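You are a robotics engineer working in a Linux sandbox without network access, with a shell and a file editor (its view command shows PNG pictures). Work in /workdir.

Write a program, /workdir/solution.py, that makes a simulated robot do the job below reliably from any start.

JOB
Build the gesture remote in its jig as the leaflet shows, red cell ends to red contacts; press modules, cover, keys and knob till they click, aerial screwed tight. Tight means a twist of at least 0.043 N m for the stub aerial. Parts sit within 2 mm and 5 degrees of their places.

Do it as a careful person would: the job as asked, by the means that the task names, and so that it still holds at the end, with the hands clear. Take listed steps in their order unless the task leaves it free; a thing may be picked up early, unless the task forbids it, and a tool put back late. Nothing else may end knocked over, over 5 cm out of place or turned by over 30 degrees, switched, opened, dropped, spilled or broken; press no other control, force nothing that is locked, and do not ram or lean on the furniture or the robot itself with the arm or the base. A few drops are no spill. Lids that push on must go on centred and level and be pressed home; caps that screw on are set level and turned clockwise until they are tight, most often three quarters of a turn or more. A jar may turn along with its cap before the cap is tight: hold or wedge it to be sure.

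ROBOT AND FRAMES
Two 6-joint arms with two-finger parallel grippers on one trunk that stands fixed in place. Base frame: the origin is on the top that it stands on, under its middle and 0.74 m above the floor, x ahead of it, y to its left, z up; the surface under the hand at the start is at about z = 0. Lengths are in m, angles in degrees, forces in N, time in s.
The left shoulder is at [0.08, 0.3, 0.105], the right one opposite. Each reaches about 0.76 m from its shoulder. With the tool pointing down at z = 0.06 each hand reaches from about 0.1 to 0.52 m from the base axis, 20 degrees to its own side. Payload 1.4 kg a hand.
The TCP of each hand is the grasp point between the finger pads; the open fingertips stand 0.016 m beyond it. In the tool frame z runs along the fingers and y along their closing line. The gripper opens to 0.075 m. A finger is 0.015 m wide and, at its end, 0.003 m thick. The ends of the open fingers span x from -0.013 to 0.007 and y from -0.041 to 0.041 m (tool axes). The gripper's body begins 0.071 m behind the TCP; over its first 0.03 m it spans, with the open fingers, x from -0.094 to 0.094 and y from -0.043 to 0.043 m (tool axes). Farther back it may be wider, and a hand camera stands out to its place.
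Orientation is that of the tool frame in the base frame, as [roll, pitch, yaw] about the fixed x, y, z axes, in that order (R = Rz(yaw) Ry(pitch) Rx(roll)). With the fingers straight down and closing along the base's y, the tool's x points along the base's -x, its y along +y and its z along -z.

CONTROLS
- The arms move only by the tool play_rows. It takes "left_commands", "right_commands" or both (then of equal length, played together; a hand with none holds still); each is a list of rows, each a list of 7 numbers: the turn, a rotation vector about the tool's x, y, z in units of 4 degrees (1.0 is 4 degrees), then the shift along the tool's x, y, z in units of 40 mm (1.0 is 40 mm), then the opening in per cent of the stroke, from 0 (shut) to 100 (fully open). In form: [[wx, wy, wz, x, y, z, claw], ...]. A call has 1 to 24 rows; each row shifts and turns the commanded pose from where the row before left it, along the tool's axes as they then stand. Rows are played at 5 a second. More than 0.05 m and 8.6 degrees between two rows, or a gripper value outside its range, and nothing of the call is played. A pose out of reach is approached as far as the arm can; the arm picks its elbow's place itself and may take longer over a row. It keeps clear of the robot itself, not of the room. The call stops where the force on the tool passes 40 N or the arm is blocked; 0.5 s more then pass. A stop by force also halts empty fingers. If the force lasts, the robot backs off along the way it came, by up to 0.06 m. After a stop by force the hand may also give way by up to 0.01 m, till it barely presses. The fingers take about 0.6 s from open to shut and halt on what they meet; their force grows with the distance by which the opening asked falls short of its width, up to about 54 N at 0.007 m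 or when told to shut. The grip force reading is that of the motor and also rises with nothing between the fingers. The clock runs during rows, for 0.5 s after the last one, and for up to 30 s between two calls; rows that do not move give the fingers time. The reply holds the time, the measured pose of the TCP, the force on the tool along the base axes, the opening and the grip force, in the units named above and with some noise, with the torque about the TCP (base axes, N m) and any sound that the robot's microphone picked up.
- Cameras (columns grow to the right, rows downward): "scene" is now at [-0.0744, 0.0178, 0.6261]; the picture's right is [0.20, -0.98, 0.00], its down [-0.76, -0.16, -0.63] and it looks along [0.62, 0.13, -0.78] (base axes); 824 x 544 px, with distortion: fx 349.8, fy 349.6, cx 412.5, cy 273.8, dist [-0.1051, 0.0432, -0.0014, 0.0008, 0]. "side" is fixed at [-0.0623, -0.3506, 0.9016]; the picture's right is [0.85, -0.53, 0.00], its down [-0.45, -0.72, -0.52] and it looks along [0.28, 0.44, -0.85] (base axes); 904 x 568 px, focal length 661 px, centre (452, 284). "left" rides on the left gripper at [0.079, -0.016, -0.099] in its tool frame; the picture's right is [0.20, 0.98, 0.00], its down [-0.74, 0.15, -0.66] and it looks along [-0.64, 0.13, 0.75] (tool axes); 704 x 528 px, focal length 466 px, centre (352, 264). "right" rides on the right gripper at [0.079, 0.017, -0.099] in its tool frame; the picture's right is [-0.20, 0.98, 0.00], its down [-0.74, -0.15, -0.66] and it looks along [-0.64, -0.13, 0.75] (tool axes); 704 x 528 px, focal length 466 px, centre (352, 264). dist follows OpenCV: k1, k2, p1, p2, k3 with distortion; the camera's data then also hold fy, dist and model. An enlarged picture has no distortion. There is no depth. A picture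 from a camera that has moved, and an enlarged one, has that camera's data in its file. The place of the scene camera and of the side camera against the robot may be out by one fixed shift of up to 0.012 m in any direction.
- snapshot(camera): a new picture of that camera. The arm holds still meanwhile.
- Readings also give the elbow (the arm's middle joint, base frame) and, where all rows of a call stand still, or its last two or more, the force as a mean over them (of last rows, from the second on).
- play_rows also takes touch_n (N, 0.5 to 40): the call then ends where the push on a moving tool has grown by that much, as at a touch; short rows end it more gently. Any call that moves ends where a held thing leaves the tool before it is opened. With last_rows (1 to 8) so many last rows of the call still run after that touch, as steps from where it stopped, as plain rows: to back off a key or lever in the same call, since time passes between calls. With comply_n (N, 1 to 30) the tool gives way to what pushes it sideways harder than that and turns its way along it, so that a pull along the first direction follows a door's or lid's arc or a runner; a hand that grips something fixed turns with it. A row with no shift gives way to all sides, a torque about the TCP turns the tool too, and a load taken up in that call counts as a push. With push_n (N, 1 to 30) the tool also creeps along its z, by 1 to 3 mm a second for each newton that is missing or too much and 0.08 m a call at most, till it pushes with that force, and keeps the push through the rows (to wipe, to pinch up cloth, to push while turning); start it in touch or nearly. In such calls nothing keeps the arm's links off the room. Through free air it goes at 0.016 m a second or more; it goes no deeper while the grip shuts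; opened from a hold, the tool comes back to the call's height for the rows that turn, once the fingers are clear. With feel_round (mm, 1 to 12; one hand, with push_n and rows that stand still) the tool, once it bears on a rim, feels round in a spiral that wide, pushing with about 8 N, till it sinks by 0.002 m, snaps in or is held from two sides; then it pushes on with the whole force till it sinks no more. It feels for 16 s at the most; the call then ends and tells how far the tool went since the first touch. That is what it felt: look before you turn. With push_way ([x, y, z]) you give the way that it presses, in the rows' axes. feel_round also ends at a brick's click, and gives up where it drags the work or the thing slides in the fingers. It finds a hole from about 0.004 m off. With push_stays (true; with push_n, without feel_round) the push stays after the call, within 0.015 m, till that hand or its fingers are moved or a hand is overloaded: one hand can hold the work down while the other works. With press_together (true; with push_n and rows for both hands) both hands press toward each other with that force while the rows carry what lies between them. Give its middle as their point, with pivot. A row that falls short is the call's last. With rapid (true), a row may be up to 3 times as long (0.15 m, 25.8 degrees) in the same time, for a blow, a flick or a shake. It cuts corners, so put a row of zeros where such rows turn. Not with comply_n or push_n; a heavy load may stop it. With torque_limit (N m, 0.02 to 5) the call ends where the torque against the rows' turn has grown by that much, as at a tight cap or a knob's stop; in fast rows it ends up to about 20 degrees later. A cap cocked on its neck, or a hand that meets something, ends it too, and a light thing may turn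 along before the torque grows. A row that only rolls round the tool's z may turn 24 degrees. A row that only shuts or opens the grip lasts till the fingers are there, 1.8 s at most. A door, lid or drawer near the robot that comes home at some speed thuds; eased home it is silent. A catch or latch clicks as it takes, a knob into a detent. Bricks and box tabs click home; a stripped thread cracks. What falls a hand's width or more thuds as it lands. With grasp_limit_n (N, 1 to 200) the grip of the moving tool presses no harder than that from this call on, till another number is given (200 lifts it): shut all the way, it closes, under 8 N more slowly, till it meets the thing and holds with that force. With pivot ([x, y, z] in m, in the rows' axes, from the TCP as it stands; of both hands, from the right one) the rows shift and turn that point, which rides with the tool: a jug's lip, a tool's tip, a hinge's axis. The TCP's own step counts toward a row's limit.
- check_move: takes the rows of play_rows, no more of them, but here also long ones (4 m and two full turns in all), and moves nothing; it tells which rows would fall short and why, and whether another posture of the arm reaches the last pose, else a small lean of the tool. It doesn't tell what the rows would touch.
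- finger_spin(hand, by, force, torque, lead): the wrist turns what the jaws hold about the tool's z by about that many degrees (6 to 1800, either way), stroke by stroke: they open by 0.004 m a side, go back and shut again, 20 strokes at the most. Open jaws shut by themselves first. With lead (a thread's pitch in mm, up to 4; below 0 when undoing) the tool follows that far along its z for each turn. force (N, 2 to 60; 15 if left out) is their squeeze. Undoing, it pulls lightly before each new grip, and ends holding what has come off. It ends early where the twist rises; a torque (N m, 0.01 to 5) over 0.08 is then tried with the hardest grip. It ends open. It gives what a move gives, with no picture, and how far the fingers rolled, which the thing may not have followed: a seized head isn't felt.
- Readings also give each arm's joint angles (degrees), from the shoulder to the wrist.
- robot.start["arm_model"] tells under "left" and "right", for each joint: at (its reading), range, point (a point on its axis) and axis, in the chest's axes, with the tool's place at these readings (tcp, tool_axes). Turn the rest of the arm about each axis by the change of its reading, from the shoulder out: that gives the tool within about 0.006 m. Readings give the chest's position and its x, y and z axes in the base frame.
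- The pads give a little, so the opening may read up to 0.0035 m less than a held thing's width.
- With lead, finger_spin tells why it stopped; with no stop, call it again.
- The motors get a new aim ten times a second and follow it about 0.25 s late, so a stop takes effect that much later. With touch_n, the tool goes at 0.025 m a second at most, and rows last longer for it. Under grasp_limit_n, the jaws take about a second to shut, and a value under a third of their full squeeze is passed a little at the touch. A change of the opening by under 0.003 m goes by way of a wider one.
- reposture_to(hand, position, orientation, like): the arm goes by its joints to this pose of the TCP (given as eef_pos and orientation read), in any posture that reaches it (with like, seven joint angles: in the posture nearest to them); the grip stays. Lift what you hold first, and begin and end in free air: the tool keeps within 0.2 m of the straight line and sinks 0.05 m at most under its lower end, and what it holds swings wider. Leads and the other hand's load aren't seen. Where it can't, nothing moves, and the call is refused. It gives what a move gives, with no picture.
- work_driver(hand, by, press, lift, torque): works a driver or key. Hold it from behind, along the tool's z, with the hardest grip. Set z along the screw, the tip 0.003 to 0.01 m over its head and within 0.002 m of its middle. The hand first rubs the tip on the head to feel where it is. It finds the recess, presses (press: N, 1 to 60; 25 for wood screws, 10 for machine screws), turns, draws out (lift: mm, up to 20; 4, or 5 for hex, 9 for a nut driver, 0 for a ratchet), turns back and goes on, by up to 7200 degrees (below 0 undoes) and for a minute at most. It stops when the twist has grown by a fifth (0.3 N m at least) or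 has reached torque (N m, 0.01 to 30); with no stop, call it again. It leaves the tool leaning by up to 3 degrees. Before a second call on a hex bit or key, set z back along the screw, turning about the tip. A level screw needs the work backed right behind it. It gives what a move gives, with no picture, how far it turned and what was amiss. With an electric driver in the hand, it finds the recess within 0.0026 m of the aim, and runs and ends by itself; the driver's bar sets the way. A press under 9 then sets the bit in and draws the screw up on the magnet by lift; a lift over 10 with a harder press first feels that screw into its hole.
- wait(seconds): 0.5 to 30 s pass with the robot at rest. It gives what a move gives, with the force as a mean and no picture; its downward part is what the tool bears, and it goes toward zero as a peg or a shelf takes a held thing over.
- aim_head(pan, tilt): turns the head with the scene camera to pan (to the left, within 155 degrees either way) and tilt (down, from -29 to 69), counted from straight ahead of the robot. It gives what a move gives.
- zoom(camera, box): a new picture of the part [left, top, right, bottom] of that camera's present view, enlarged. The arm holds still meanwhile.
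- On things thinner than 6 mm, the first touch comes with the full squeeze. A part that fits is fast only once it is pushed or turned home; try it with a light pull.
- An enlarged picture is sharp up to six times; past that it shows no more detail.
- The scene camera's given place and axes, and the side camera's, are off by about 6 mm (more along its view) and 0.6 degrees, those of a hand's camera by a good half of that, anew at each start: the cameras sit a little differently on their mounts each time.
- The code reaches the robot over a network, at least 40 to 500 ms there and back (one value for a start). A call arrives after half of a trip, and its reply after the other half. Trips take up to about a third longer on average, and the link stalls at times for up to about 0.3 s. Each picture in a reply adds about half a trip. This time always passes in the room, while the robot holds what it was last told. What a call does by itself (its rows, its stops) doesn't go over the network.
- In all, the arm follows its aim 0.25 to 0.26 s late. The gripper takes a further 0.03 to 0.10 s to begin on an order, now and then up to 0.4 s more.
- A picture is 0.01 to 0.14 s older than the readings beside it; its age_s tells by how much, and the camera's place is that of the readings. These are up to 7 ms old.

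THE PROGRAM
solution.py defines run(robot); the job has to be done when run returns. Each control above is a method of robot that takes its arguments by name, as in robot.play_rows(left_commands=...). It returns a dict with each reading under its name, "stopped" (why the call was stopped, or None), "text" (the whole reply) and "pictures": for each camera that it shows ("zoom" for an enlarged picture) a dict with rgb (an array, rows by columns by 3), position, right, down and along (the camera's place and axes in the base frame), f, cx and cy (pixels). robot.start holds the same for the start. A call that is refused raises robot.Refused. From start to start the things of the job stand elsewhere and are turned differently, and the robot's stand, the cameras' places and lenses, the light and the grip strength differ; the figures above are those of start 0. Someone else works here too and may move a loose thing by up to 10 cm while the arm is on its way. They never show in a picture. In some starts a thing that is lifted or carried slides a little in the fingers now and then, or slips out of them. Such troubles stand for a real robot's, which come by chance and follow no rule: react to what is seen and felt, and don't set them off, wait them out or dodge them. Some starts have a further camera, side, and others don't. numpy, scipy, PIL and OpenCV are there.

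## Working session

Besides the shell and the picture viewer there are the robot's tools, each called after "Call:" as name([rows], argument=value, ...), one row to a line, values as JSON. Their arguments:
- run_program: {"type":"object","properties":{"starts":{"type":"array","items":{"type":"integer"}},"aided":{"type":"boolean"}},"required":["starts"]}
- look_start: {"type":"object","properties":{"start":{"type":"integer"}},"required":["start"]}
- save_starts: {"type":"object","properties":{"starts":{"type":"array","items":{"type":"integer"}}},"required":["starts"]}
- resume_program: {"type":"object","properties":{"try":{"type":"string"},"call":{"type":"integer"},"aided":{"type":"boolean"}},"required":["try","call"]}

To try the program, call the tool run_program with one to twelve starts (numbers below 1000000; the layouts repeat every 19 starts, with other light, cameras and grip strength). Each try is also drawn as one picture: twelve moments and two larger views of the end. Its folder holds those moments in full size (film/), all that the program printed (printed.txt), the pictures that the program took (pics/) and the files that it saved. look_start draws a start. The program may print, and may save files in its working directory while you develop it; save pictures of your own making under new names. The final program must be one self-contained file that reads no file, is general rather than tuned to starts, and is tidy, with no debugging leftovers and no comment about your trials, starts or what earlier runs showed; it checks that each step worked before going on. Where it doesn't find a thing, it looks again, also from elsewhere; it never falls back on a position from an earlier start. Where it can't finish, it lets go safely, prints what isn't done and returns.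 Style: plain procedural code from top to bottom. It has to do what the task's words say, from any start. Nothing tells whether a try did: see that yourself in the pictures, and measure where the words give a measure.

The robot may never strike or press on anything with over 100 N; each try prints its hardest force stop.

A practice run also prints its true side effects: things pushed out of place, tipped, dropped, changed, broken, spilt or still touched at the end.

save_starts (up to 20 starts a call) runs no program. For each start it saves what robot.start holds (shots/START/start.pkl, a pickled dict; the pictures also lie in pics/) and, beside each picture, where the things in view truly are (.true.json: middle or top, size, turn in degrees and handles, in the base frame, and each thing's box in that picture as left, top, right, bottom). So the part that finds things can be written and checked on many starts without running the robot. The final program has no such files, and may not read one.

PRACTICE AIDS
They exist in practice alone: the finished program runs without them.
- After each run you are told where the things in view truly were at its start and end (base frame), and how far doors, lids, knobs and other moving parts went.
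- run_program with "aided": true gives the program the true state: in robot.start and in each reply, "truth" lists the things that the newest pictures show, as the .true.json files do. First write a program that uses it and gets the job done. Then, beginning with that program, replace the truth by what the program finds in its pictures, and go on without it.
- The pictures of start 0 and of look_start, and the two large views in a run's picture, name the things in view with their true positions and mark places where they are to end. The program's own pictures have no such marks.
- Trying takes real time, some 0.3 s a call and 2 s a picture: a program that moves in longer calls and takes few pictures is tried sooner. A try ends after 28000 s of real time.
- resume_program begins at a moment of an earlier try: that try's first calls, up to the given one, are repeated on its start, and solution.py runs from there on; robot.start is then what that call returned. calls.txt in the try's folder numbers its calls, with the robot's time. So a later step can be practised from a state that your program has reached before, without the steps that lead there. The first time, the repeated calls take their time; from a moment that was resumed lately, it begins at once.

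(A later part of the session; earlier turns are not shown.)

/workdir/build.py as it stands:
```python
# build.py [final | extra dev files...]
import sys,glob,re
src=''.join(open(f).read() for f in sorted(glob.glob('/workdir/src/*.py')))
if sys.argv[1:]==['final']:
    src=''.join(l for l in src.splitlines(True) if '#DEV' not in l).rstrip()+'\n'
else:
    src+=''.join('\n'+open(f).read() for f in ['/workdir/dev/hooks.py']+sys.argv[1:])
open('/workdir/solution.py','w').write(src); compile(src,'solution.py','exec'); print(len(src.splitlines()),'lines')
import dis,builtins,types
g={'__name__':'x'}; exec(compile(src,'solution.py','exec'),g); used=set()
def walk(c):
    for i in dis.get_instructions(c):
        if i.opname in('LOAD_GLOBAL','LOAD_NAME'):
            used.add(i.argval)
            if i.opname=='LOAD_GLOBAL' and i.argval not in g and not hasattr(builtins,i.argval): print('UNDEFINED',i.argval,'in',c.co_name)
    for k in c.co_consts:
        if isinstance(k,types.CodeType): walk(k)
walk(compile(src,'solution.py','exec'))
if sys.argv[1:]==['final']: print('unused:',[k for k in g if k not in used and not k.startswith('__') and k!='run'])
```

```bash
cd /workdir && cat src/45_motion* src/50_views*; cat dev/go.sh; cat dev/x_go.py
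```

```text
# ---------------------------------------------------------------- moving

def note_reply(job, reply):
    for arm in job['arms']:
        if arm['side'] + '_eef_pos' in reply:
            arm['read'], arm['opening'] = reading(reply, arm['side']), reply[arm['side'] + '_grip_width']
            arm['borne'], arm['twist'] = reply[arm['side'] + '_wrist_force'][2], -arm['read'][:3, 2] @ reply[arm['side'] + '_torque']
    if any(sound in str(reply.get('heard')) for sound in ('snap', 'click')) and job['at work']['kind'] in CLICKING:
        job['at work']['fast'] = True
    log_reply(job, reply)  #DEV
    return reply


def command_for(arm, T):
    """The pose to ask for, so that the tool truly gets to T."""
    q = joints_to_reach(arm, inverse(arm['fix']) @ T)
    if np.isnan(q).any():
        raise RuntimeError('a pose is out of reach')
    return forward(arm, q)


def rows_through(arm, commands, stride=0.04):
    rows = []
    for A, B in zip([arm['read']] + list(commands), commands):
        step, (mm, degrees) = difference(B, A), apart(B, A)
        count = int(max(mm * MM / stride, degrees / 8)) + 1
        stations = [nudged(A, step * k / count) for k in range(count + 1)]
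        for first, second in zip(stations, stations[1:]):
            D = inverse(first) @ second
            rows.append(np.r_[np.degrees(rotation_vector(D[:3, :3])) / 4, D[:3, 3] / 0.04])
    return rows


def play(job, arm, rows, still=0, **options):
    """Play rows, and make sure that nothing was lost or run into on the way."""
    rows = [[float(x) for x in row] + [arm['claw']] for row in list(rows) + [np.zeros(6)] * still]
    arm['parked'] = None
    for first in range(0, len(rows), 24):
        reply = note_reply(job, job['robot'].play_rows(**{arm['side'] + '_commands': rows[first:first + 24]}, **options))
        part, emptied = arm['held'], 'left the tool' in str(reply['stopped'])
        if part is not None and (emptied or arm['opening'] < 4 * MM):
            arm['held'] = None
            raise RuntimeError('the %s slipped from the fingers' % part['name'])
        if part is not None and arm['opening'] < arm['held width'] - 5 * MM:
            arm['held width'] = arm['opening']
            raise RuntimeError('the %s turned in the fingers' % part['name'])
        if emptied:
            return
        if reply['stopped'] and not {'touch_n', 'feel_round'} & set(options):
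            raise RuntimeError('the %s hand was stopped' % arm['side'])


def glide(job, arm, T, still=1, stride=0.04, **options):
    play(job, arm, rows_through(arm, [command_for(arm, T)], stride), still, **options)


def settle(job, arm, T, within=0.6, tries=3):
    """Correct the hand till it stands within so many mm of a pose."""
    for _ in range(tries):
        mm, degrees = apart(hand_pose(arm), T)
        if mm < within and degrees < 1.5 * within:
            break
        glide(job, arm, T, still=2)


def miss(arm, T):
    """How far the fingertips, or what they hold, are from where the tool pose T would have them, in mm."""
    tip = FINGERTIP * UP if arm['held'] is None else arm['in hand'][:3, 3]
    return (carry(hand_pose(arm), tip) - carry(T, tip)) / MM


def sink(job, arm, T, rises, square_within=0.5):
    """Come down on a pose by way of these heights in mm, mending at each what the joints' friction left of the last step.

    The wrist has the most play, so it is left alone while it is nearly square. False if the hand came down on something.
    """
    least = np.inf
    for rise in rises:
        aim, now = shifted(T, rise * MM * UP), hand_pose(arm)
        if miss(arm, aim)[2] > 0:
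            glide(job, arm, shifted(now, -miss(arm, aim) * MM) if apart(aim, now)[1] < square_within else aim, stride=0.012)
            log(job, '   sink', rise, miss(arm, T), (difference(hand_pose(arm), T) * DEV_UNITS)[3:], 'F', arm['borne'])  #DEV
            least = min(least, arm['borne'])
            if arm['borne'] > least + 9 or miss(arm, aim)[2] > 10:
                return False
    return True


def set_opening(arm, width):
    arm['claw'] = float(np.clip(width / 0.075 * 100, 0, 100))


def lifted(arm, q, floor, pull):
    """Joint angles with the tool at least that high and drawn in, leaning it outward as far as the wrist needs."""
    T = forward(arm, q)
    across = turn(UP, np.degrees(q[:, 0])) @ ASIDE
    spots = T[:, :3, 3] + np.clip(floor - T[:, 2, 3], 0, None)[:, None] * UP - pull[:, None] * np.cross(across, UP)
    trials = joints_for(arm, pose(spots, turn(across, -np.arange(0, 62, 2.0)[:, None]) @ T[:, :3, :3]))
    fits = joint_room(trials) >= np.minimum(joint_room(q) - 0.01, 1.0)
    return np.where(fits.any(0)[:, None], trials[fits.argmax(0), np.arange(len(q))], q)


def above(arm, T, rise):
    """A pose that far over T, leant outward if the arm needs it."""
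    q = joints_for(arm, command_for(arm, T))[None]
    return arm['fix'] @ true_pose(arm, lifted(arm, q, forward(arm, q)[0, 2, 3] + rise, np.zeros(1))[0])


def lift(job, arm, rise):
    """Rise straight out of a tight place: the joints that turn back are led through their play at once."""
    q, top = joints_for(arm, arm['read']), above(arm, hand_pose(arm), rise)
    goal = joints_for(arm, command_for(arm, top))
    lead = np.clip(goal - q, -1.5 * JOINT_PLAY, 1.5 * JOINT_PLAY)
    play(job, arm, rows_through(arm, forward(arm, np.linspace(q, goal, int(rise / 0.008) + 2)[1:] + lead)), 1)
    if miss(arm, top)[2] < -6:
        glide(job, arm, top)


def load_points(arm):
    """Points on the hand and what it holds, in the tool frame."""
    points = hand_points(np.eye(4), max(arm['opening'], arm['claw'] * 0.00075 * (arm['held'] is None)), 0.0)[::3]
    if arm['held'] is None:
        return points
    shape = arm['held']['shape']
    grid = np.stack(np.meshgrid(*[np.linspace(a, b, int((b - a) / 0.025) + 2) for a, b in zip(shape['low'], shape['high'])]), -1)
    return np.vstack([points, carry(arm['in hand'], grid.reshape(-1, 3))])


def route(job, arm, goal):
    """Joint angles on a way up, across and down to the goal's, clear of everything."""
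    start = joints_for(arm, arm['read'])
    ends = forward(arm, np.array([start, goal]))
    mm, degrees = apart(*ends)
    far = mm > 60 or degrees > 30
    chart = widened(height_map(fixed_things(job) + loose_things(job, arm['held']), np.array([0.2, 0.0]), 0.8, 0.005), 0.012)
    share = np.linspace(0, 1, int(max(mm / 25, np.degrees(np.abs(goal - start)).max() / 5)) + 2)
    between, points, best = start + share[:, None] * (goal - start), load_points(arm), (np.inf, None)
    for floor in np.arange(ends[:, 2, 3].min(), 0.27, 0.015):
        for pull in (0, 0.04, -0.04, 0.08, -0.09):
            if 10 * (floor + abs(pull)) < best[0]:
                way = lifted(arm, between, floor, pull * np.clip(3 * np.sin(np.pi * share), 0, 1))
                swept = carry(true_pose(arm, way), points)
                sunk = np.maximum(heights_at(chart, swept) + 0.012, 0.072 * far) - swept[..., 2]
                risk = np.clip(np.maximum(sunk.max(1), 0.015 - body_gap(arm, way)), 0, 0.02).sum()
                cost = 10 * (floor + abs(pull)) + 100 * risk
                best = min(best, (cost, way), key=lambda pair: pair[0])
    rise = [lifted(arm, np.array([q] * 4), np.linspace(z, forward(arm, top)[2, 3], 5)[:4], np.zeros(4))
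            for q, z, top in [(start, ends[0, 2, 3], best[1][0]), (goal, ends[1, 2, 3], best[1][-1])]]
    return np.vstack([rise[0], best[1], rise[1][::-1]])


def thinned(commands):
    """The poses without those that a single row can pass by."""
    kept = [commands[0]]
    for here, then in zip(commands[1:], commands[2:]):
        mm, degrees = apart(then, kept[-1])
        legs = np.diff([kept[-1][:3, 3], here[:3, 3], then[:3, 3]], axis=0)
        if mm > 39 or degrees > 7.9 or np.linalg.norm(np.cross(*legs)) > 0.004 * max(mm * MM, 0.002):
            kept.append(here)
    return kept[1:] + [commands[-1]]


def travel(job, arm, T):
    """Take the hand to a pose by a safe way, with the other arm parked."""
    if apart(hand_pose(arm), T)[0] > 60:
        arm['fix'] = np.eye(4)
    goal = joints_for(arm, command_for(arm, T))
    for _ in range(3):
        play(job, arm, rows_through(arm, thinned(forward(arm, route(job, arm, goal)))), 1)
        mm, degrees = apart(hand_pose(arm), T)
        if mm < 20 and degrees < 6:
            return settle(job, arm, T, 2.5)
        log(job, 'travel fell short', mm, degrees)  #DEV
    raise RuntimeError('the %s hand did not get through' % arm['side'])


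def park(job, arm, short_by=0):
    """Put an arm aside, out of the other's way and the scene camera's."""
    swing = max(arm['rest'] - short_by, -25)
    if arm['parked'] != swing:
        travel(job, arm, rest_pose(arm, swing))
        arm['parked'] = swing


def take_turn(job, arm):
    """Clear the bench for this arm."""
    for other in job['arms']:
        if other is not arm:
            park(job, other)


# ---------------------------------------------------------------- cameras, and where they truly are

MAT_TINT = np.log([COLOURS['mat'][0] / COLOURS['mat'][1], 1, COLOURS['mat'][2] / COLOURS['mat'][1]])
GROUND, SURROUND = make_shape(TABLE), make_shape(JIG + MAT)


def arm_of(job, camera):
    return next((arm for arm in job['arms'] if arm['side'] == camera), None)


def camera_now(job, camera):
    arm, eye = arm_of(job, camera), job['eyes'][camera]
    return hand_pose(arm) @ arm['mount'] @ arm['camera'] if arm else camera_pose(eye['picture']) @ eye['fix']


def zoom_box(job, camera, point, span):
    """The part of a camera's view that shows about that many metres round a point."""
    picture = job['eyes'][camera]['picture']
    x, y, z = carry(inverse(camera_now(job, camera)), point)
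    flat, size = np.array([x, y]) / z, np.array(picture['rgb'].shape[1::-1])
    if picture.get('dist') is not None:
        flat = flat * (1 + picture['dist'][0] * (flat @ flat) + picture['dist'][1] * (flat @ flat) ** 2)
    half = size / 2 * np.clip(span / z * picture['f'] / size[1], 1 / 6, 1)
    centre = np.clip(flat * picture['f'] + [picture['cx'], picture['cy']], half, size - half)
    return [int(round(v)) for v in np.r_[centre - half, centre + half]]


def take_view(job, camera, point=None, span=None):
    """A new view from a camera: the whole of it, or enlarged round a point."""
    arm, eye = arm_of(job, camera), job['eyes'][camera]
    if point is None:
        picture = eye['picture'] = note_reply(job, job['robot'].snapshot(camera=camera))['pictures'][camera]
    else:
        picture = note_reply(job, job['robot'].zoom(camera=camera, box=zoom_box(job, camera, point, span)))['pictures']['zoom']
    view = {**make_view(picture, (1, 1, 1) if eye['gain'] is None else eye['gain']), 'camera': camera}
    if arm:
        arm['read'] = view['T'] @ inverse(arm['camera'])
        aim_view(job, view)
    else:
        view['T'] = view['T'] @ eye['fix']
    return view


def aim_view(job, view):
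    """Put a hand's view where that hand is now known to be, with the hand and its load in front."""
    arm = arm_of(job, view['camera'])
    view['T'], view['in front'] = camera_now(job, arm['side']), [(make_shape(finger_solids(arm['opening']) + PALM), hand_pose(arm))]


def bench_things(job):
    return [(job['bench shape'], job['bench']), (GROUND, job['bench'])]


def picture_grid(view, count=30):
    return np.stack(np.meshgrid(*[np.linspace(3, size - 4, count) for size in view['size']]), -1).reshape(-1, 2)


def gain_from_mat(colours):
    """The gains that give the mat its known tint, from colours that are mostly the mat's."""
    bright = colours[colours.sum(1) >= np.median(colours.sum(1))] + 1.0
    return np.exp(MAT_TINT - np.median(np.log(bright / bright[:, 1:2]), 0)).astype(np.float32)


def balance_colours(job, view):
    """Learn a camera's colour cast from the mat."""
    grid = picture_grid(view, 50)
    expected = look_along(view, bench_things(job) + loose_things(job) + view['in front'], grid)[4]
    colours = sample(cv2.blur(view['raw'], (5, 5)).astype(np.float32), grid[expected == PALETTE.index('mat')])
    greenness = np.log((colours[:, 1] + 1) / (colours[:, 0] + 1))
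    if len(colours) > 50:
        view['gain'] = job['eyes'][view['camera']]['gain'] = gain_from_mat(colours[np.abs(greenness - np.median(greenness)) < 0.12])


def find_bench(job):
    """Find the mat and the jig on it; they fix the frame in which everything else is measured."""
    view = take_view(job, 'scene')
    step = 4 * MM
    x, y = np.meshgrid(np.arange(0.0, 0.72, step), np.arange(-0.8, 0.8, step))
    pixels = project(view, np.stack([x, y, 0 * x + MAT_TOP], -1))
    plan = sample(smooth_image(view, 1.0), pixels) + 1
    usable = in_picture(view, pixels) & (plan.sum(2) > 0.5 * np.median(plan.sum(2)))
    greenness = np.log(plan[..., 1] / plan[..., 0])
    mat_level = np.percentile(greenness[usable], 92)
    is_mat = usable & (np.abs(greenness - mat_level) < 0.12)
    view['gain'] = job['eyes']['scene']['gain'] = gain_from_mat(plan[is_mat])
    evidence = np.where(is_mat, 1.0, np.where(usable & (greenness < mat_level), -1.0, 0.0)).astype(np.float32)
    u, v = np.meshgrid(np.arange(-55, 56) * step, np.arange(-100, 101) * step)
    best = (-np.inf, None)
    for facing in range(-105, -74, 3):
        right, away, _ = np.moveaxis(np.stack([u, v, 0 * u], -1) @ turn(UP, facing) / MM, -1, 0)
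        pattern = np.where((np.abs(right) < 340) & (np.abs(away - 15) < 160), 1.0, -1.0)
        pattern[(np.abs(right) < 92) & (np.abs(away) < 60)] = -3.0
        _, score, _, (column, row) = cv2.minMaxLoc(cv2.matchTemplate(evidence, pattern.astype(np.float32), cv2.TM_CCORR))
        best = max(best, (score, pose([x[0, column + 55], y[row + 100, 0], MAT_TOP], turn(UP, facing))), key=lambda pair: pair[0])
    shape, T = job['bench shape'], best[1]
    T = fit_edges([view], shape, T, [(GROUND, T)], weights=spread(12, 1.2), reaches=(8, 5, 3), count=900)[0]
    close = take_view(job, 'scene', T[:3, 3], 0.2)
    T = coarse_align(close, shape, T, [(GROUND, T)], 25)
    T, share, _ = fit_edges([view, close], shape, T, [(GROUND, T)], weights=spread(12, 1.2), reaches=(6, 4, 3, 2), count=900)
    log(job, 'bench', share, T[:3, 3] / MM, heading(T[:3, 0]))  #DEV
    if share < 0.25:
        return False
    job['bench'] = pose(at_height(view, project(view, T[:3, 3]), MAT_TOP), turn(UP, heading(T[:3, 0])))
    job['eyes']['scene']['fix'] = inverse(view['T'] @ inverse(job['eyes']['scene']['fix'])) @ job['bench'] @ inverse(T) @ view['T']
    return True


def held_things(arm):
    return [] if arm['held'] is None else [(arm['held']['shape'], hand_pose(arm) @ arm['in hand'])]


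def locate_hand(job, arm, view, mm=2.0, degrees=0.5, learn=False):
    """Correct where a hand is taken to be, by the bench in its view. Gives the share of the bench's edges that were met."""
    shape, bench, hand = job['bench shape'], job['bench'], hand_pose(arm)
    others = [(GROUND, bench)] + loose_things(job, arm['held']) + held_things(arm)
    prior = weights_from(spread(mm, degrees), hand[:3, 3] - bench[:3, 3])
    scale = view['f'] / job['eyes'][arm['side']]['picture']['f']
    reaches = [int(r * scale ** 0.7) for r in (14, 8, 4, 3)]
    fits = [fit_edges([view], shape, bench, others, bench, prior, reaches, 700)]
    for further in (0, -0.01, 0.01) if learn else ():
        for T, reach, twists in ((bench, 70, (-5, -2.5, 0, 2.5, 5)), (max(fits, key=lambda fit: fit[1])[0], 28, (-1.5, 0, 1.5))):
            T = coarse_align(view, shape, shifted(T, further * view['T'][:3, 2]), others, reach, twists)
            fits.append(fit_edges([view], shape, T, others, bench, prior, reaches, 500))
    T, share, weights = max(fits, key=lambda fit: fit[1])
    log(job, 'locate', arm['side'], share, difference(bench @ inverse(T) @ hand, hand) * DEV_UNITS)  #DEV
    if share > 0.2:
        arm['fix'] = bench @ inverse(T) @ arm['fix']
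        aim_view(job, view)
        if learn:
            seen = weights_from(weights - 0.99 * prior, bench[:3, 3] - hand[:3, 3])
            arm['sightings'].append((joints_for(arm, arm['read']), view['T'], loosened(seen, spread(0.5, 0.15))))
    return share


def locate_remote(job, arm, view):
    """Correct a hand's place by the remote alone, which has a little play in its jig."""
    bench = job['bench']
    others = [(SURROUND, bench), (GROUND, bench)] + loose_things(job, arm['held']) + held_things(arm)
    scale = view['f'] / job['eyes'][arm['side']]['picture']['f']
    T, share, _ = fit_edges([view], job['remote shape'], bench, others, bench, spread([0.7, 0.7, 0.3], [0.15, 0.15, 0.5]),
                            [int(r * scale ** 0.7) for r in (5, 3, 2)], 700)
    log(job, 'remote', share, difference(T, bench) * DEV_UNITS)  #DEV
    if share > 0.25:
        arm['fix'] = bench @ inverse(T) @ arm['fix']
        aim_view(job, view)


def locate_fingers(job, arm, views):
    """Learn how the camera sits on the hand, from the fingers in its views; the last of these is new."""
    camera, along = arm['camera'], arm['camera'][:3, 2]
    shots = [({**view, 'T': camera, 'in front': []}, make_shape(finger_solids(view['opening']))) for view in views]
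    axes = np.kron(np.eye(2), camera[:3, :3])
    prior = weights_from(axes @ spread([3, 3, 6], 0.3) @ axes.T, camera[:3, 3])

    def fit(shot, T, reaches):
        return fit_edges([shot[0]], shot[1], T, [], np.eye(4), prior, reaches)

    starts = [fit(shots[-1], coarse_align(*shots[-1], pose(depth * MM * along), [], 24), (8, 4, 3)) for depth in range(-12, 13, 3)]
    starts = [inverse(arm['mount'])] + [T for T, _, _ in sorted(starts, key=lambda start: -start[1])[:2]]
    fits = max(([fit(shot, T, (4, 3)) for shot in shots] for T in starts), key=lambda fits: sum(share for _, share, _ in fits))
    weights = [share ** 2 * loosened(weights, spread(0.3, 0.1)) for _, share, weights in fits]
    pull = sum(weight @ difference(T, np.eye(4)) for weight, (T, _, _) in zip(weights, fits))
    arm['mount'] = inverse(nudged(np.eye(4), np.linalg.solve(prior / 100 + sum(weights), pull)))
    log(job, 'fingers', arm['side'], np.array([100 * fit[1] for fit in fits]), carry(inverse(arm['mount']), [0, 0, 0.012]) / MM - [0, 0, 12])  #DEV
    aim_view(job, views[-1])


def viewpoint(job, arm, target, swivel=0, pitch=0, lean=0, distance=0.08):
    """A pose from which the hand's camera sees a point, as near as can be to the one wished for."""
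    wish = np.array([swivel, pitch, lean, distance])
    trials = np.stack(np.meshgrid(swivel + np.arange(-60, 61, 20), np.arange(-20, 61, 10), [0, lean],
                                  np.arange(0.08, 0.36, 0.02)), -1).reshape(-1, 4)
    T = tool_pose(target, heading(target - arm['foot']) + trials[:, 0], trials[:, 1], trials[:, 2])
    T = shifted(T, -trials[:, 3:] * (T[:, :3, :3] @ unit(np.array([-0.45, 0, 1]))) - 0.045 * T[:, :3, 0])
    chart = widened(height_map(fixed_things(job) + loose_things(job, arm['held']), target, 0.5, 0.005), 0.02)
    swept = carry(T, load_points(arm))
    clear = (swept[..., 2] > np.maximum(heights_at(chart, swept) + 0.015, 0.085)).all(1)
    q = joints_to_reach(arm, T)
    clear &= (joint_room(q) > 4) & (body_gap(arm, q) > 0.015)
    cost = np.where(clear, np.sum(((trials - wish) / [30, 15, 15, 0.05]) ** 2, 1), np.inf)
    if not np.isfinite(cost.min()):
        raise RuntimeError('no place to look from')
    return T[cost.argmin()]


def calibrate_arm(job, arm):
    """Look at the tray from several sides to learn the arm's errors."""
    take_turn(job, arm)
    views = []
    for count, wish in enumerate([(0, 5, 0), (70, 0, 0), (20, 30, 18), (-20, 0, -18), (-70, 0, 0)]):
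        set_opening(arm, (0.075, 0.02)[count % 2])
        travel(job, arm, viewpoint(job, arm, carry(job['bench'], 0.01 * UP), *wish))
        view = {**take_view(job, arm['side']), 'opening': arm['opening']}
        views.append(view)
        if not arm['sightings']:
            balance_colours(job, view)
        locate_fingers(job, arm, views)
        locate_hand(job, arm, view, *((6, 1.5) if arm['sightings'] else (12, 4)), learn=True)
        log_view(job, 'calibrate', view, bench_things(job)[:1] + view['in front'])  #DEV
        if arm['sightings']:
            calibrate(arm)
        arm['fix'] = np.eye(4)
    log(job, 'errors', arm['errors'] / ERROR_SIZES)  #DEV
    if len(arm['sightings']) < 2:
        raise RuntimeError('the %s hand could not see the tray' % arm['side'])


#!/bin/bash
# go.sh checkpoint steps [python line]
cat > /workdir/dev/x_go.py <<EOT
def run(robot):
    job, _ = restore(robot, '/workdir/$1')
    job.setdefault('stirred', False)
    for p in job['parts']: p['tries'] = 0; p['shunned'] = []; p.pop('aimed at', 0)
    $3
    global MOST_STEPS
    MOST_STEPS = $2
    try:
        build(job)
    except RuntimeError as e:
        print('Stopped', e)
    print([p['name'] for p in job['parts'] if p['done']])
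EOT
cd /workdir; python build.py dev/x_go.py
def run(robot):
    job, _ = restore(robot, '/workdir/runs/027_start105/cp/0147_after_cell.pkl')
    job.setdefault('stirred', False)
    for p in job['parts']: p['tries'] = 0; p['shunned'] = []; p.pop('aimed at', 0)
    
    global MOST_STEPS
    MOST_STEPS = 5
    try:
        build(job)
    except RuntimeError as e:
        print('Stopped', e)
    print([p['name'] for p in job['parts'] if p['done']])
```

```bash
cd /workdir && cat src/40_room* src/17_parts*
```

```text
# ---------------------------------------------------------------- what stands in the hands' way

def done_parts(job, *kinds):
    return [part for part in job['parts'] if part['done'] and part['kind'] in kinds]


def lying_free(job):
    """The fitted parts that nothing holds in place as yet."""
    return [] if done_parts(job, 'cover') else done_parts(job, 'board') or done_parts(job, 'cell')


def built_solids(job):
    """What can be seen of the remote as far as it is built, in its own frame."""
    if done_parts(job, 'cover'):
        solids, shown = set_at(place_at(0, 0, BOARD_SEAT), STEMS), done_parts(job, 'cover', 'key', 'knob', 'aerial')
    else:
        solids, shown = [] if done_parts(job, 'board') else TRAY_INSIDE, lying_free(job)
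    return TRAY + solids + [solid for part in shown for solid in set_at(part['place'], part['solids'])]


def update_bench(job):
    """Bring the shapes up to date; the board carries the modules that are on it."""
    board = next(part for part in job['parts'] if part['kind'] == 'board')
    board['solids'] = BOARD + [solid for part in done_parts(job, 'module')
                               for solid in set_at(inverse(board['place']) @ part['place'], part['solids'])]
    board['shape'] = make_shape(board['solids'])
    job['remote shape'], job['bench shape'] = make_shape(built_solids(job)), make_shape(built_solids(job) + JIG + MAT)


def loose_things(job, but=None):
    return [(part['shape'], part['T']) for part in job['parts']
            if part['T'] is not None and not part['done'] and part is not but]


def fixed_things(job):
    feet = [cone('black', *(arm['foot'][:2] + arm['errors'][6:8]) / MM, 0, 70, 76) for arm in job['arms']]
    posts = feet + [cone('black', 0, 0, 0, 40, 100), cone('black', 0, 0, 0, 600, 50)]
    return [(job['bench shape'], job['bench']), (make_shape(PEGS + RAILS + LEAFLET + WALL), job['bench']), (make_shape(posts), np.eye(4))]


def within_mat(job, points):
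    """How far points lie inside the mat's edge, in m."""
    right, away, _ = np.moveaxis(carry(inverse(job['bench']), points), -1, 0)
    return np.minimum(0.34 - np.abs(right), 0.16 - np.abs(away - 0.015))


def on_table(job, point):
    right, away, _ = carry(inverse(job['bench']), point) / MM
    return TABLE_ENDS[0] < right < TABLE_ENDS[1] and away < 200 and point[0] > 0.02


def height_map(things, centre, half, step):
    """The heights of the things' tops on a square grid."""
    corner, size = centre[:2] - half, int(2 * half / step) + 1
    heights, outlines = np.zeros((size, size), np.float32), []
    for shape, T in things:
        points = carry(T, shape['corners'])
        cells = np.round((points[:, :2] - corner) / step * 16).astype(np.int32)
        outlines += [(points[ring, 2].max(), cells[ring]) for ring in shape['rings']]
    for top, cells in sorted(outlines, key=lambda outline: outline[0]):
        cv2.fillConvexPoly(heights, cv2.convexHull(cells), float(top), shift=4)
    return {'corner': corner, 'step': step, 'heights': heights}


def widened(chart, margin):
    size = 2 * int(round(margin / chart['step'])) + 1
    return {**chart, 'heights': cv2.dilate(chart['heights'], cv2.getStructuringElement(cv2.MORPH_ELLIPSE, (size, size)))}


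def heights_at(chart, points):
    cells = np.clip(((points[..., :2] - chart['corner']) / chart['step'] + 0.5).astype(int), 0, len(chart['heights']) - 1)
    return chart['heights'][cells[..., 1], cells[..., 0]]


def hand_outline():
    """Points on the hand in its own frame, with how far each moves out with the held width and with the gap beside it."""
    points = []
    for z, least, thick in [(15.5, -4, 2), (12.5, -7, 2.8), (9, -10, 3.6), (4, -14.5, 4.5), (-2, -20, 5.4), (-10, -27, 6.5),
                            (-22, -37.5, 11), (-38, -52, 17.5), (-52, -95, 26)]:
        for side in (-1, 1):
            along = np.linspace(least, 7, int(np.ceil((7 - least) / (5 if z > -12 else 15))) + 1)
            points += [(x, side * thick, z, side, side) for x in along]
            points += [(x, side * 0.7, z, side, side * out) for x in (along if z > 15 else (least, 7)) for out in (0, 0.7)]
    points += [(x, y, -55, 0, 0) for x in (-95, -65, -30, 0) for y in (-42, -20, 0, 20, 42)]
    points += [(x, y, z, 0, 0) for x, z in [(72, -90), (100, -100)] for y in (-32, -10, 10, 32)]
    points += [(x, y, -170, 0, 0) for x in (-80, -10) for y in (-40, 40)]
    return np.array(points) * [MM, MM, MM, 1, 1]


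HAND = hand_outline()


def hand_points(T, width, gap):
    sideways = HAND[:, 3] * np.asarray(width)[..., None] / 2 + HAND[:, 4] * gap
    return carry(T, HAND[:, :3]) + sideways[..., None] * T[..., None, :3, 1]


def surroundings(job, centre, but):
    """Height maps round a place, each with the cost of a hand that is clear of it but not of the one before."""
    fixed = fixed_things(job)
    hard, both = [height_map(things, centre, 0.22, MM) for things in (fixed, fixed + loose_things(job, but))]
    return [(widened(both, 4 * MM), 0.0), (widened(both, 2 * MM), 0.6), (widened(both, MM), 1.5), (both, 4.0),
            (widened(hard, MM), 9.0), (hard, 12.0)]


def crowding(charts, T, widths, gap):
    """The cost of the hand's nearness to other things at each of the poses."""
    cost = np.full(len(T), np.inf)
    for first in range(0, len(T), 1500):
        which = np.arange(first, min(first + 1500, len(T)))
        points = hand_points(T[which], widths[which], gap)
        for chart, price in charts:
            clear = (points[..., 2] > heights_at(chart, points) + 1.2 * MM).all(1)
            cost[which[clear]] = price
            which, points = which[~clear], points[~clear]
    return cost


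HAND_BALLS = np.array([(-44, 0, -120, 45), (82, 20, -114, 19)] + [(x, side * y, z, radius) for side in (-1, 1) for x, y, z, radius in [
    (-84, 52, -58, 18), (-44, 40, -50, 24), (-5, 42, -60, 26), (-7, 33, -2, 17)]]) * MM
BALL_RADII = np.r_[np.array([48, 45, 40, 40, 50, 60, 45, 35, 35, 42, 50]) * MM, HAND_BALLS[:, 3]]
POST_BALLS = np.array([[-0.15 * z, 0, z, 0.025 if z else 0.06] for z in np.arange(0, 0.6, 0.04)])


def arm_balls(arm, q):
    """The centres of balls that cover an arm, from its foot to its hand."""
    shoulder, elbow, wrist, centre = np.moveaxis(arm_points(arm, q), -2, 0)
    links = [a + (b - a) * share for a, b in ((shoulder, elbow), (elbow, wrist)) for share in (0.25, 0.5, 0.75, 1.0)]
    foot = np.broadcast_to(arm['foot'] + 0.04 * UP, shoulder.shape)
    hand = carry(forward(arm, q), HAND_BALLS[:, :3] * [1, -arm['outward'], 1])
    return np.concatenate([np.stack([foot, shoulder] + links + [centre], -2), hand], -2)


def rod_gap(points, first, last, radius):
    """How far points lie outside a round rod between two ends."""
    along = last - first
    share = np.clip(np.sum((points - first) * along, -1, keepdims=True) / np.sum(along * along, -1, keepdims=True), 0, 1)
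    return np.linalg.norm(points - first - share * along, axis=-1) - radius


def body_gap(arm, q):
    """How far an arm keeps from its own foot and upper arm, the head's post, the other arm and the wall."""
    balls = arm_balls(arm, q).astype(np.float32)
    hand, foot = balls[..., 11:, :], arm['foot']
    others = np.linalg.norm(balls[..., 3:, None, :] - arm['keep off'][:, :3].astype(np.float32), axis=-1) - arm['keep off'][:, 3]
    plate = np.stack([hand[..., 0] - foot[0] - 0.04, np.abs(np.abs(hand[..., 1]) - abs(foot[1])) - 0.103, hand[..., 2] - 0.05], -1)
    own = np.minimum.reduce([rod_gap(hand, foot, foot + 0.07 * UP, 0.045), rod_gap(hand, balls[..., 1:2, :], balls[..., 5:6, :], 0.04),
                             np.linalg.norm(plate.clip(0), axis=-1)])
    return np.minimum.reduce([(others.min(-1) - BALL_RADII[3:]).min(-1), (own - BALL_RADII[11:]).min(-1),
                              (arm['wall'] - balls[..., 1] - BALL_RADII).min(-1)])


def rest_pose(arm, swing):
    return tool_pose(arm['foot'] + turn(UP, swing * arm['outward']) @ [0.33, 0, 0.2], swing * arm['outward'], 15)


def mark_out(job):
    """Choose how far aside each arm rests, and note what the other must then keep off."""
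    for arm in job['arms']:
        arm['wall'], arm['keep off'] = carry(job['bench'], [TABLE_ENDS[0] * MM, 0, 0])[1] - 0.015, POST_BALLS
        swings = np.arange(-10, 101, 5)
        clear = np.array([body_gap(arm, joints_for(arm, rest_pose(arm, swing))) > 0.025 for swing in swings])
        arm['rest'] = swings[max(np.cumprod(clear).sum() - 1, 0)]
    for arm, other in zip(job['arms'], job['arms'][::-1]):
        arm['keep off'] = np.r_[POST_BALLS, np.c_[arm_balls(other, joints_for(other, rest_pose(other, other['rest']))), BALL_RADII]]


def strain(arm, T, rise=0.03):
    """The cost of tool poses to an arm that must also get that far above them."""
    q = joints_to_reach(arm, np.stack([T, shifted(T, rise * UP)]))
    room, elbow = joint_room(q).min(0), np.nan_to_num(np.degrees(q[..., 2]).min(0))
    gap = np.full(room.shape, -1.0)
    gap[room > 1] = body_gap(arm, q[0][room > 1])
    cost = ((angle_between(T[..., :3, 2], -UP) / 28) ** 2 + 1.5 * np.clip(1 - room / 7, 0, None)
            + np.clip(45 - elbow, 0, None) / 12 + 4 * np.clip(1 - gap / 0.035, 0, None) ** 2 + np.clip(9 - gap / MM, 0, None))
    return np.where(gap > -0.008, cost, np.inf)


CLICKING = ('module', 'cover', 'key', 'knob')


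def grips_across(centre, closing, width, depths, slides=((0, 0, 0),), pitches=range(-180, 180, 10), cost=0.0, fitting=True):
    """Ways to grip a part, in its frame and in mm: the fingertips reach past the centre by one of the depths."""
    closing = unit(np.array(closing, float))
    down = -UP if abs(closing[2]) < 0.5 else AHEAD
    grips = []
    for y in (closing, -closing):
        for pitch in pitches:
            z = turn(y, pitch) @ down
            R = np.c_[np.cross(y, z), y, z]
            for depth in depths:
                for slide in slides:
                    grips.append((pose((np.add(centre, slide) + depth * z) * MM - FINGERTIP * z, R), width * MM,
                                  cost + 0.15 * (max(depths) - depth) + 0.04 * np.linalg.norm(slide), fitting))
    return grips


def turns_about(axis, count):
    return pose(R=turn(axis, np.arange(count) * 360 / count))


def tipped(about, degrees):
    """Which way is up, in a part's frame, when it lies tipped about that axis of its own."""
    return [turn(about, d) @ UP for d in degrees]


def make_part(name, kind, solids, place, turns, grips, rests, entry, colour, leans=()):
    """A part: its place in the remote, the turns that leave it the same, its ways to lie, and its depth of entry in mm."""
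    frames, widths, costs, fitting = [np.array(column) for column in zip(*grips)]
    return {'name': name, 'kind': kind, 'solids': solids, 'shape': make_shape(solids), 'place': place, 'turns': turns,
            'grips': frames, 'widths': widths, 'costs': costs, 'fitting': fitting, 'rests': np.array(rests),
            'lies': list(rests) + list(leans), 'entry': entry * MM, 'colour': colour, 'T': None, 'fast': False, 'done': False,
            'tries': 0, 'shunned': []}


def place_at(x, y, z, facing=0):
    return pose(np.array([x, y, z]) * MM, turn(UP, facing))


def make_cap(name, kind, colour, spot, across, shoulder, top, across_top, seat):
    grips = (grips_across((0, 0, top / 2), ASIDE, across, (2, 3.5, 5), [(0, 0, 0), (0, 0, 2)])
             + grips_across((0, 0, top / 2), UP, top, (2, 5), pitches=[0], cost=1, fitting=False))
    return make_part(name, kind, cap_body(colour, across, shoulder, top, across_top), place_at(*spot, seat),
                     turns_about(UP, 24), grips, tipped(ASIDE, (0, 90, 180)), 8, colour)


def make_module(name, colour, spot, plate, leans, *body):
    grips = (grips_across((0, 0, 8), ASIDE, plate[1], (2.5, 4, 5.5), [(0, 0, 0), (-4, 0, 0), (4, 0, 0)])
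             + grips_across((0, 0, 8), AHEAD, plate[0], (2.5, 4, 5.5), [(0, 0, 0), (0, -3, 0), (0, 3, 0)], cost=0.3)
             + grips_across((0, 0, 8), ASIDE, plate[1], (1.5, 4), np.outer([-1, 1], AHEAD) * plate[0] / 3, cost=1, fitting=False)
             + grips_across((0, 0, 8), AHEAD, plate[0], (1.5, 4), np.outer([-1, 1], ASIDE) * plate[1] / 3, cost=1, fitting=False)
             + grips_across((0, 0, 6.5), UP, 13, (2, 5), pitches=range(0, 360, 90), cost=2, fitting=False))
    rests = tipped(AHEAD, (0, 180) + leans[0]) + tipped(ASIDE, leans[1])
    return make_part(name, 'module', module_body(colour, plate, *body), place_at(*spot, BOARD_SEAT + 1.6),
                     turns_about(UP, 2), grips, rests, 6, colour, tipped(AHEAD, [19]))


def make_parts():
    """The parts in the leaflet's order."""
    some_pitch = range(-30, 31, 10)
    cell_grips = (grips_across((0, 0, 0), ASIDE, 14, (1.5, 3, 4.5), [(x, 0, 0) for x in (0, -5, 5, -10, 10, -14.5, 14.5)],
                               range(-90, 91, 10))
                  + grips_across((0, 0, 0), AHEAD, 50, (2, 4.5), pitches=[0], cost=2, fitting=False))
    board_grips = (grips_across((22, -18.5, 7.5), ASIDE, 41, [2.5], [(0, 0, 0), (-30, 0, 0)], some_pitch, 0.3)
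                   + grips_across((7, -4, 7.5), AHEAD, 42, [2.5], [(0, 0, 0), (0, -29, 0)], some_pitch))
    cover_grips = (grips_across((0, 28, 31.5), ASIDE, 36, [2.5], [(0, 0, 0), (-18, 0, 0), (18, 0, 0)], some_pitch)
                   + grips_across((0, 22, 31.5), AHEAD, 60, [2.5], pitches=some_pitch, cost=0.3))
    buzzer_grips = ([grip for a in range(0, 90, 15) for grip in
                     grips_across((0, 0, 10), turn(UP, a) @ AHEAD, 16, (2, 3.5, 5), [(0, 0, 0), (0, 0, -1.5)])]
                    + grips_across((0, 0, 7), UP, 14.4, (2, 5), pitches=[0], cost=1, fitting=False))
    aerial_grips = (grips_across((0, 0, 24), ASIDE, 13, [8], pitches=(0, -10, -20))
                    + grips_across((0, 0, 28), ASIDE, 13, (2.5, 4), cost=0.5, fitting=False)
                    + grips_across((0, 0, 40), ASIDE, 12.5, (-1, 2.5), cost=1, fitting=False))
    return ([make_part('cell', 'cell', CELL, place_at(0, y, TRAY_FLOOR + 7, 90 - 90 * red), turns_about(AHEAD, 24), cell_grips,
                       tipped(ASIDE, (0, 90, -90)), 12, 'red', tipped(ASIDE, (-48, -24, 24, 48))) for y, red in CELL_ROWS.items()]
            + [make_part('board', 'board', BOARD, place_at(0, 0, BOARD_SEAT), turns_about(UP, 1), board_grips, [UP], 7, 'board'),
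               make_module('screen module', 'blue', (0, 28), (50, 28), ((39, 110), (46, 100)),
                           (36, 10), (48, 24), 13.6, 'black', (42.8, 19, 0.2)),
               make_module('tilt module', 'purple', (-45, 30), (22, 18), ((64, 90), (73, 90)),
                           (17.6, 11), (22, 18), 11.7, 'black', (7.5, 7, 1.2)),
               make_module('radio module', 'red', (43, 30), (26, 18), ((61, 102), (78, 102)),
                           (23, 10), (24, 16), 13.1, 'any', (15.8, 10.6, 0.4)),
               make_part('buzzer', 'module', BUZZER_BODY, place_at(*BUZZER, BOARD_SEAT + 1.6), turns_about(UP, 4), buzzer_grips,
                         tipped(ASIDE, (0, 80, 180)), 6, 'black'),
               make_part('cover', 'cover', COVER, place_at(0, 0, COVER_SEAT), turns_about(UP, 1), cover_grips, [UP], 4, 'black',
                         tipped(AHEAD, (-13, 13)) + tipped(ASIDE, (-11, 11)))]
            + [make_cap(colour + ' key', 'key', colour, spot, 16, 11, 12.3, 13.7, 40) for colour, spot in KEYS.items()]
            + [make_cap('knob', 'knob', 'orange', KNOB, 24, 14.7, 16.2, 21, 40),
               make_part('aerial', 'aerial', AERIAL, place_at(*STUD, 40), turns_about(UP, 24), aerial_grips,
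                         tipped(ASIDE, (0, 91)), 8, 'black')])
```

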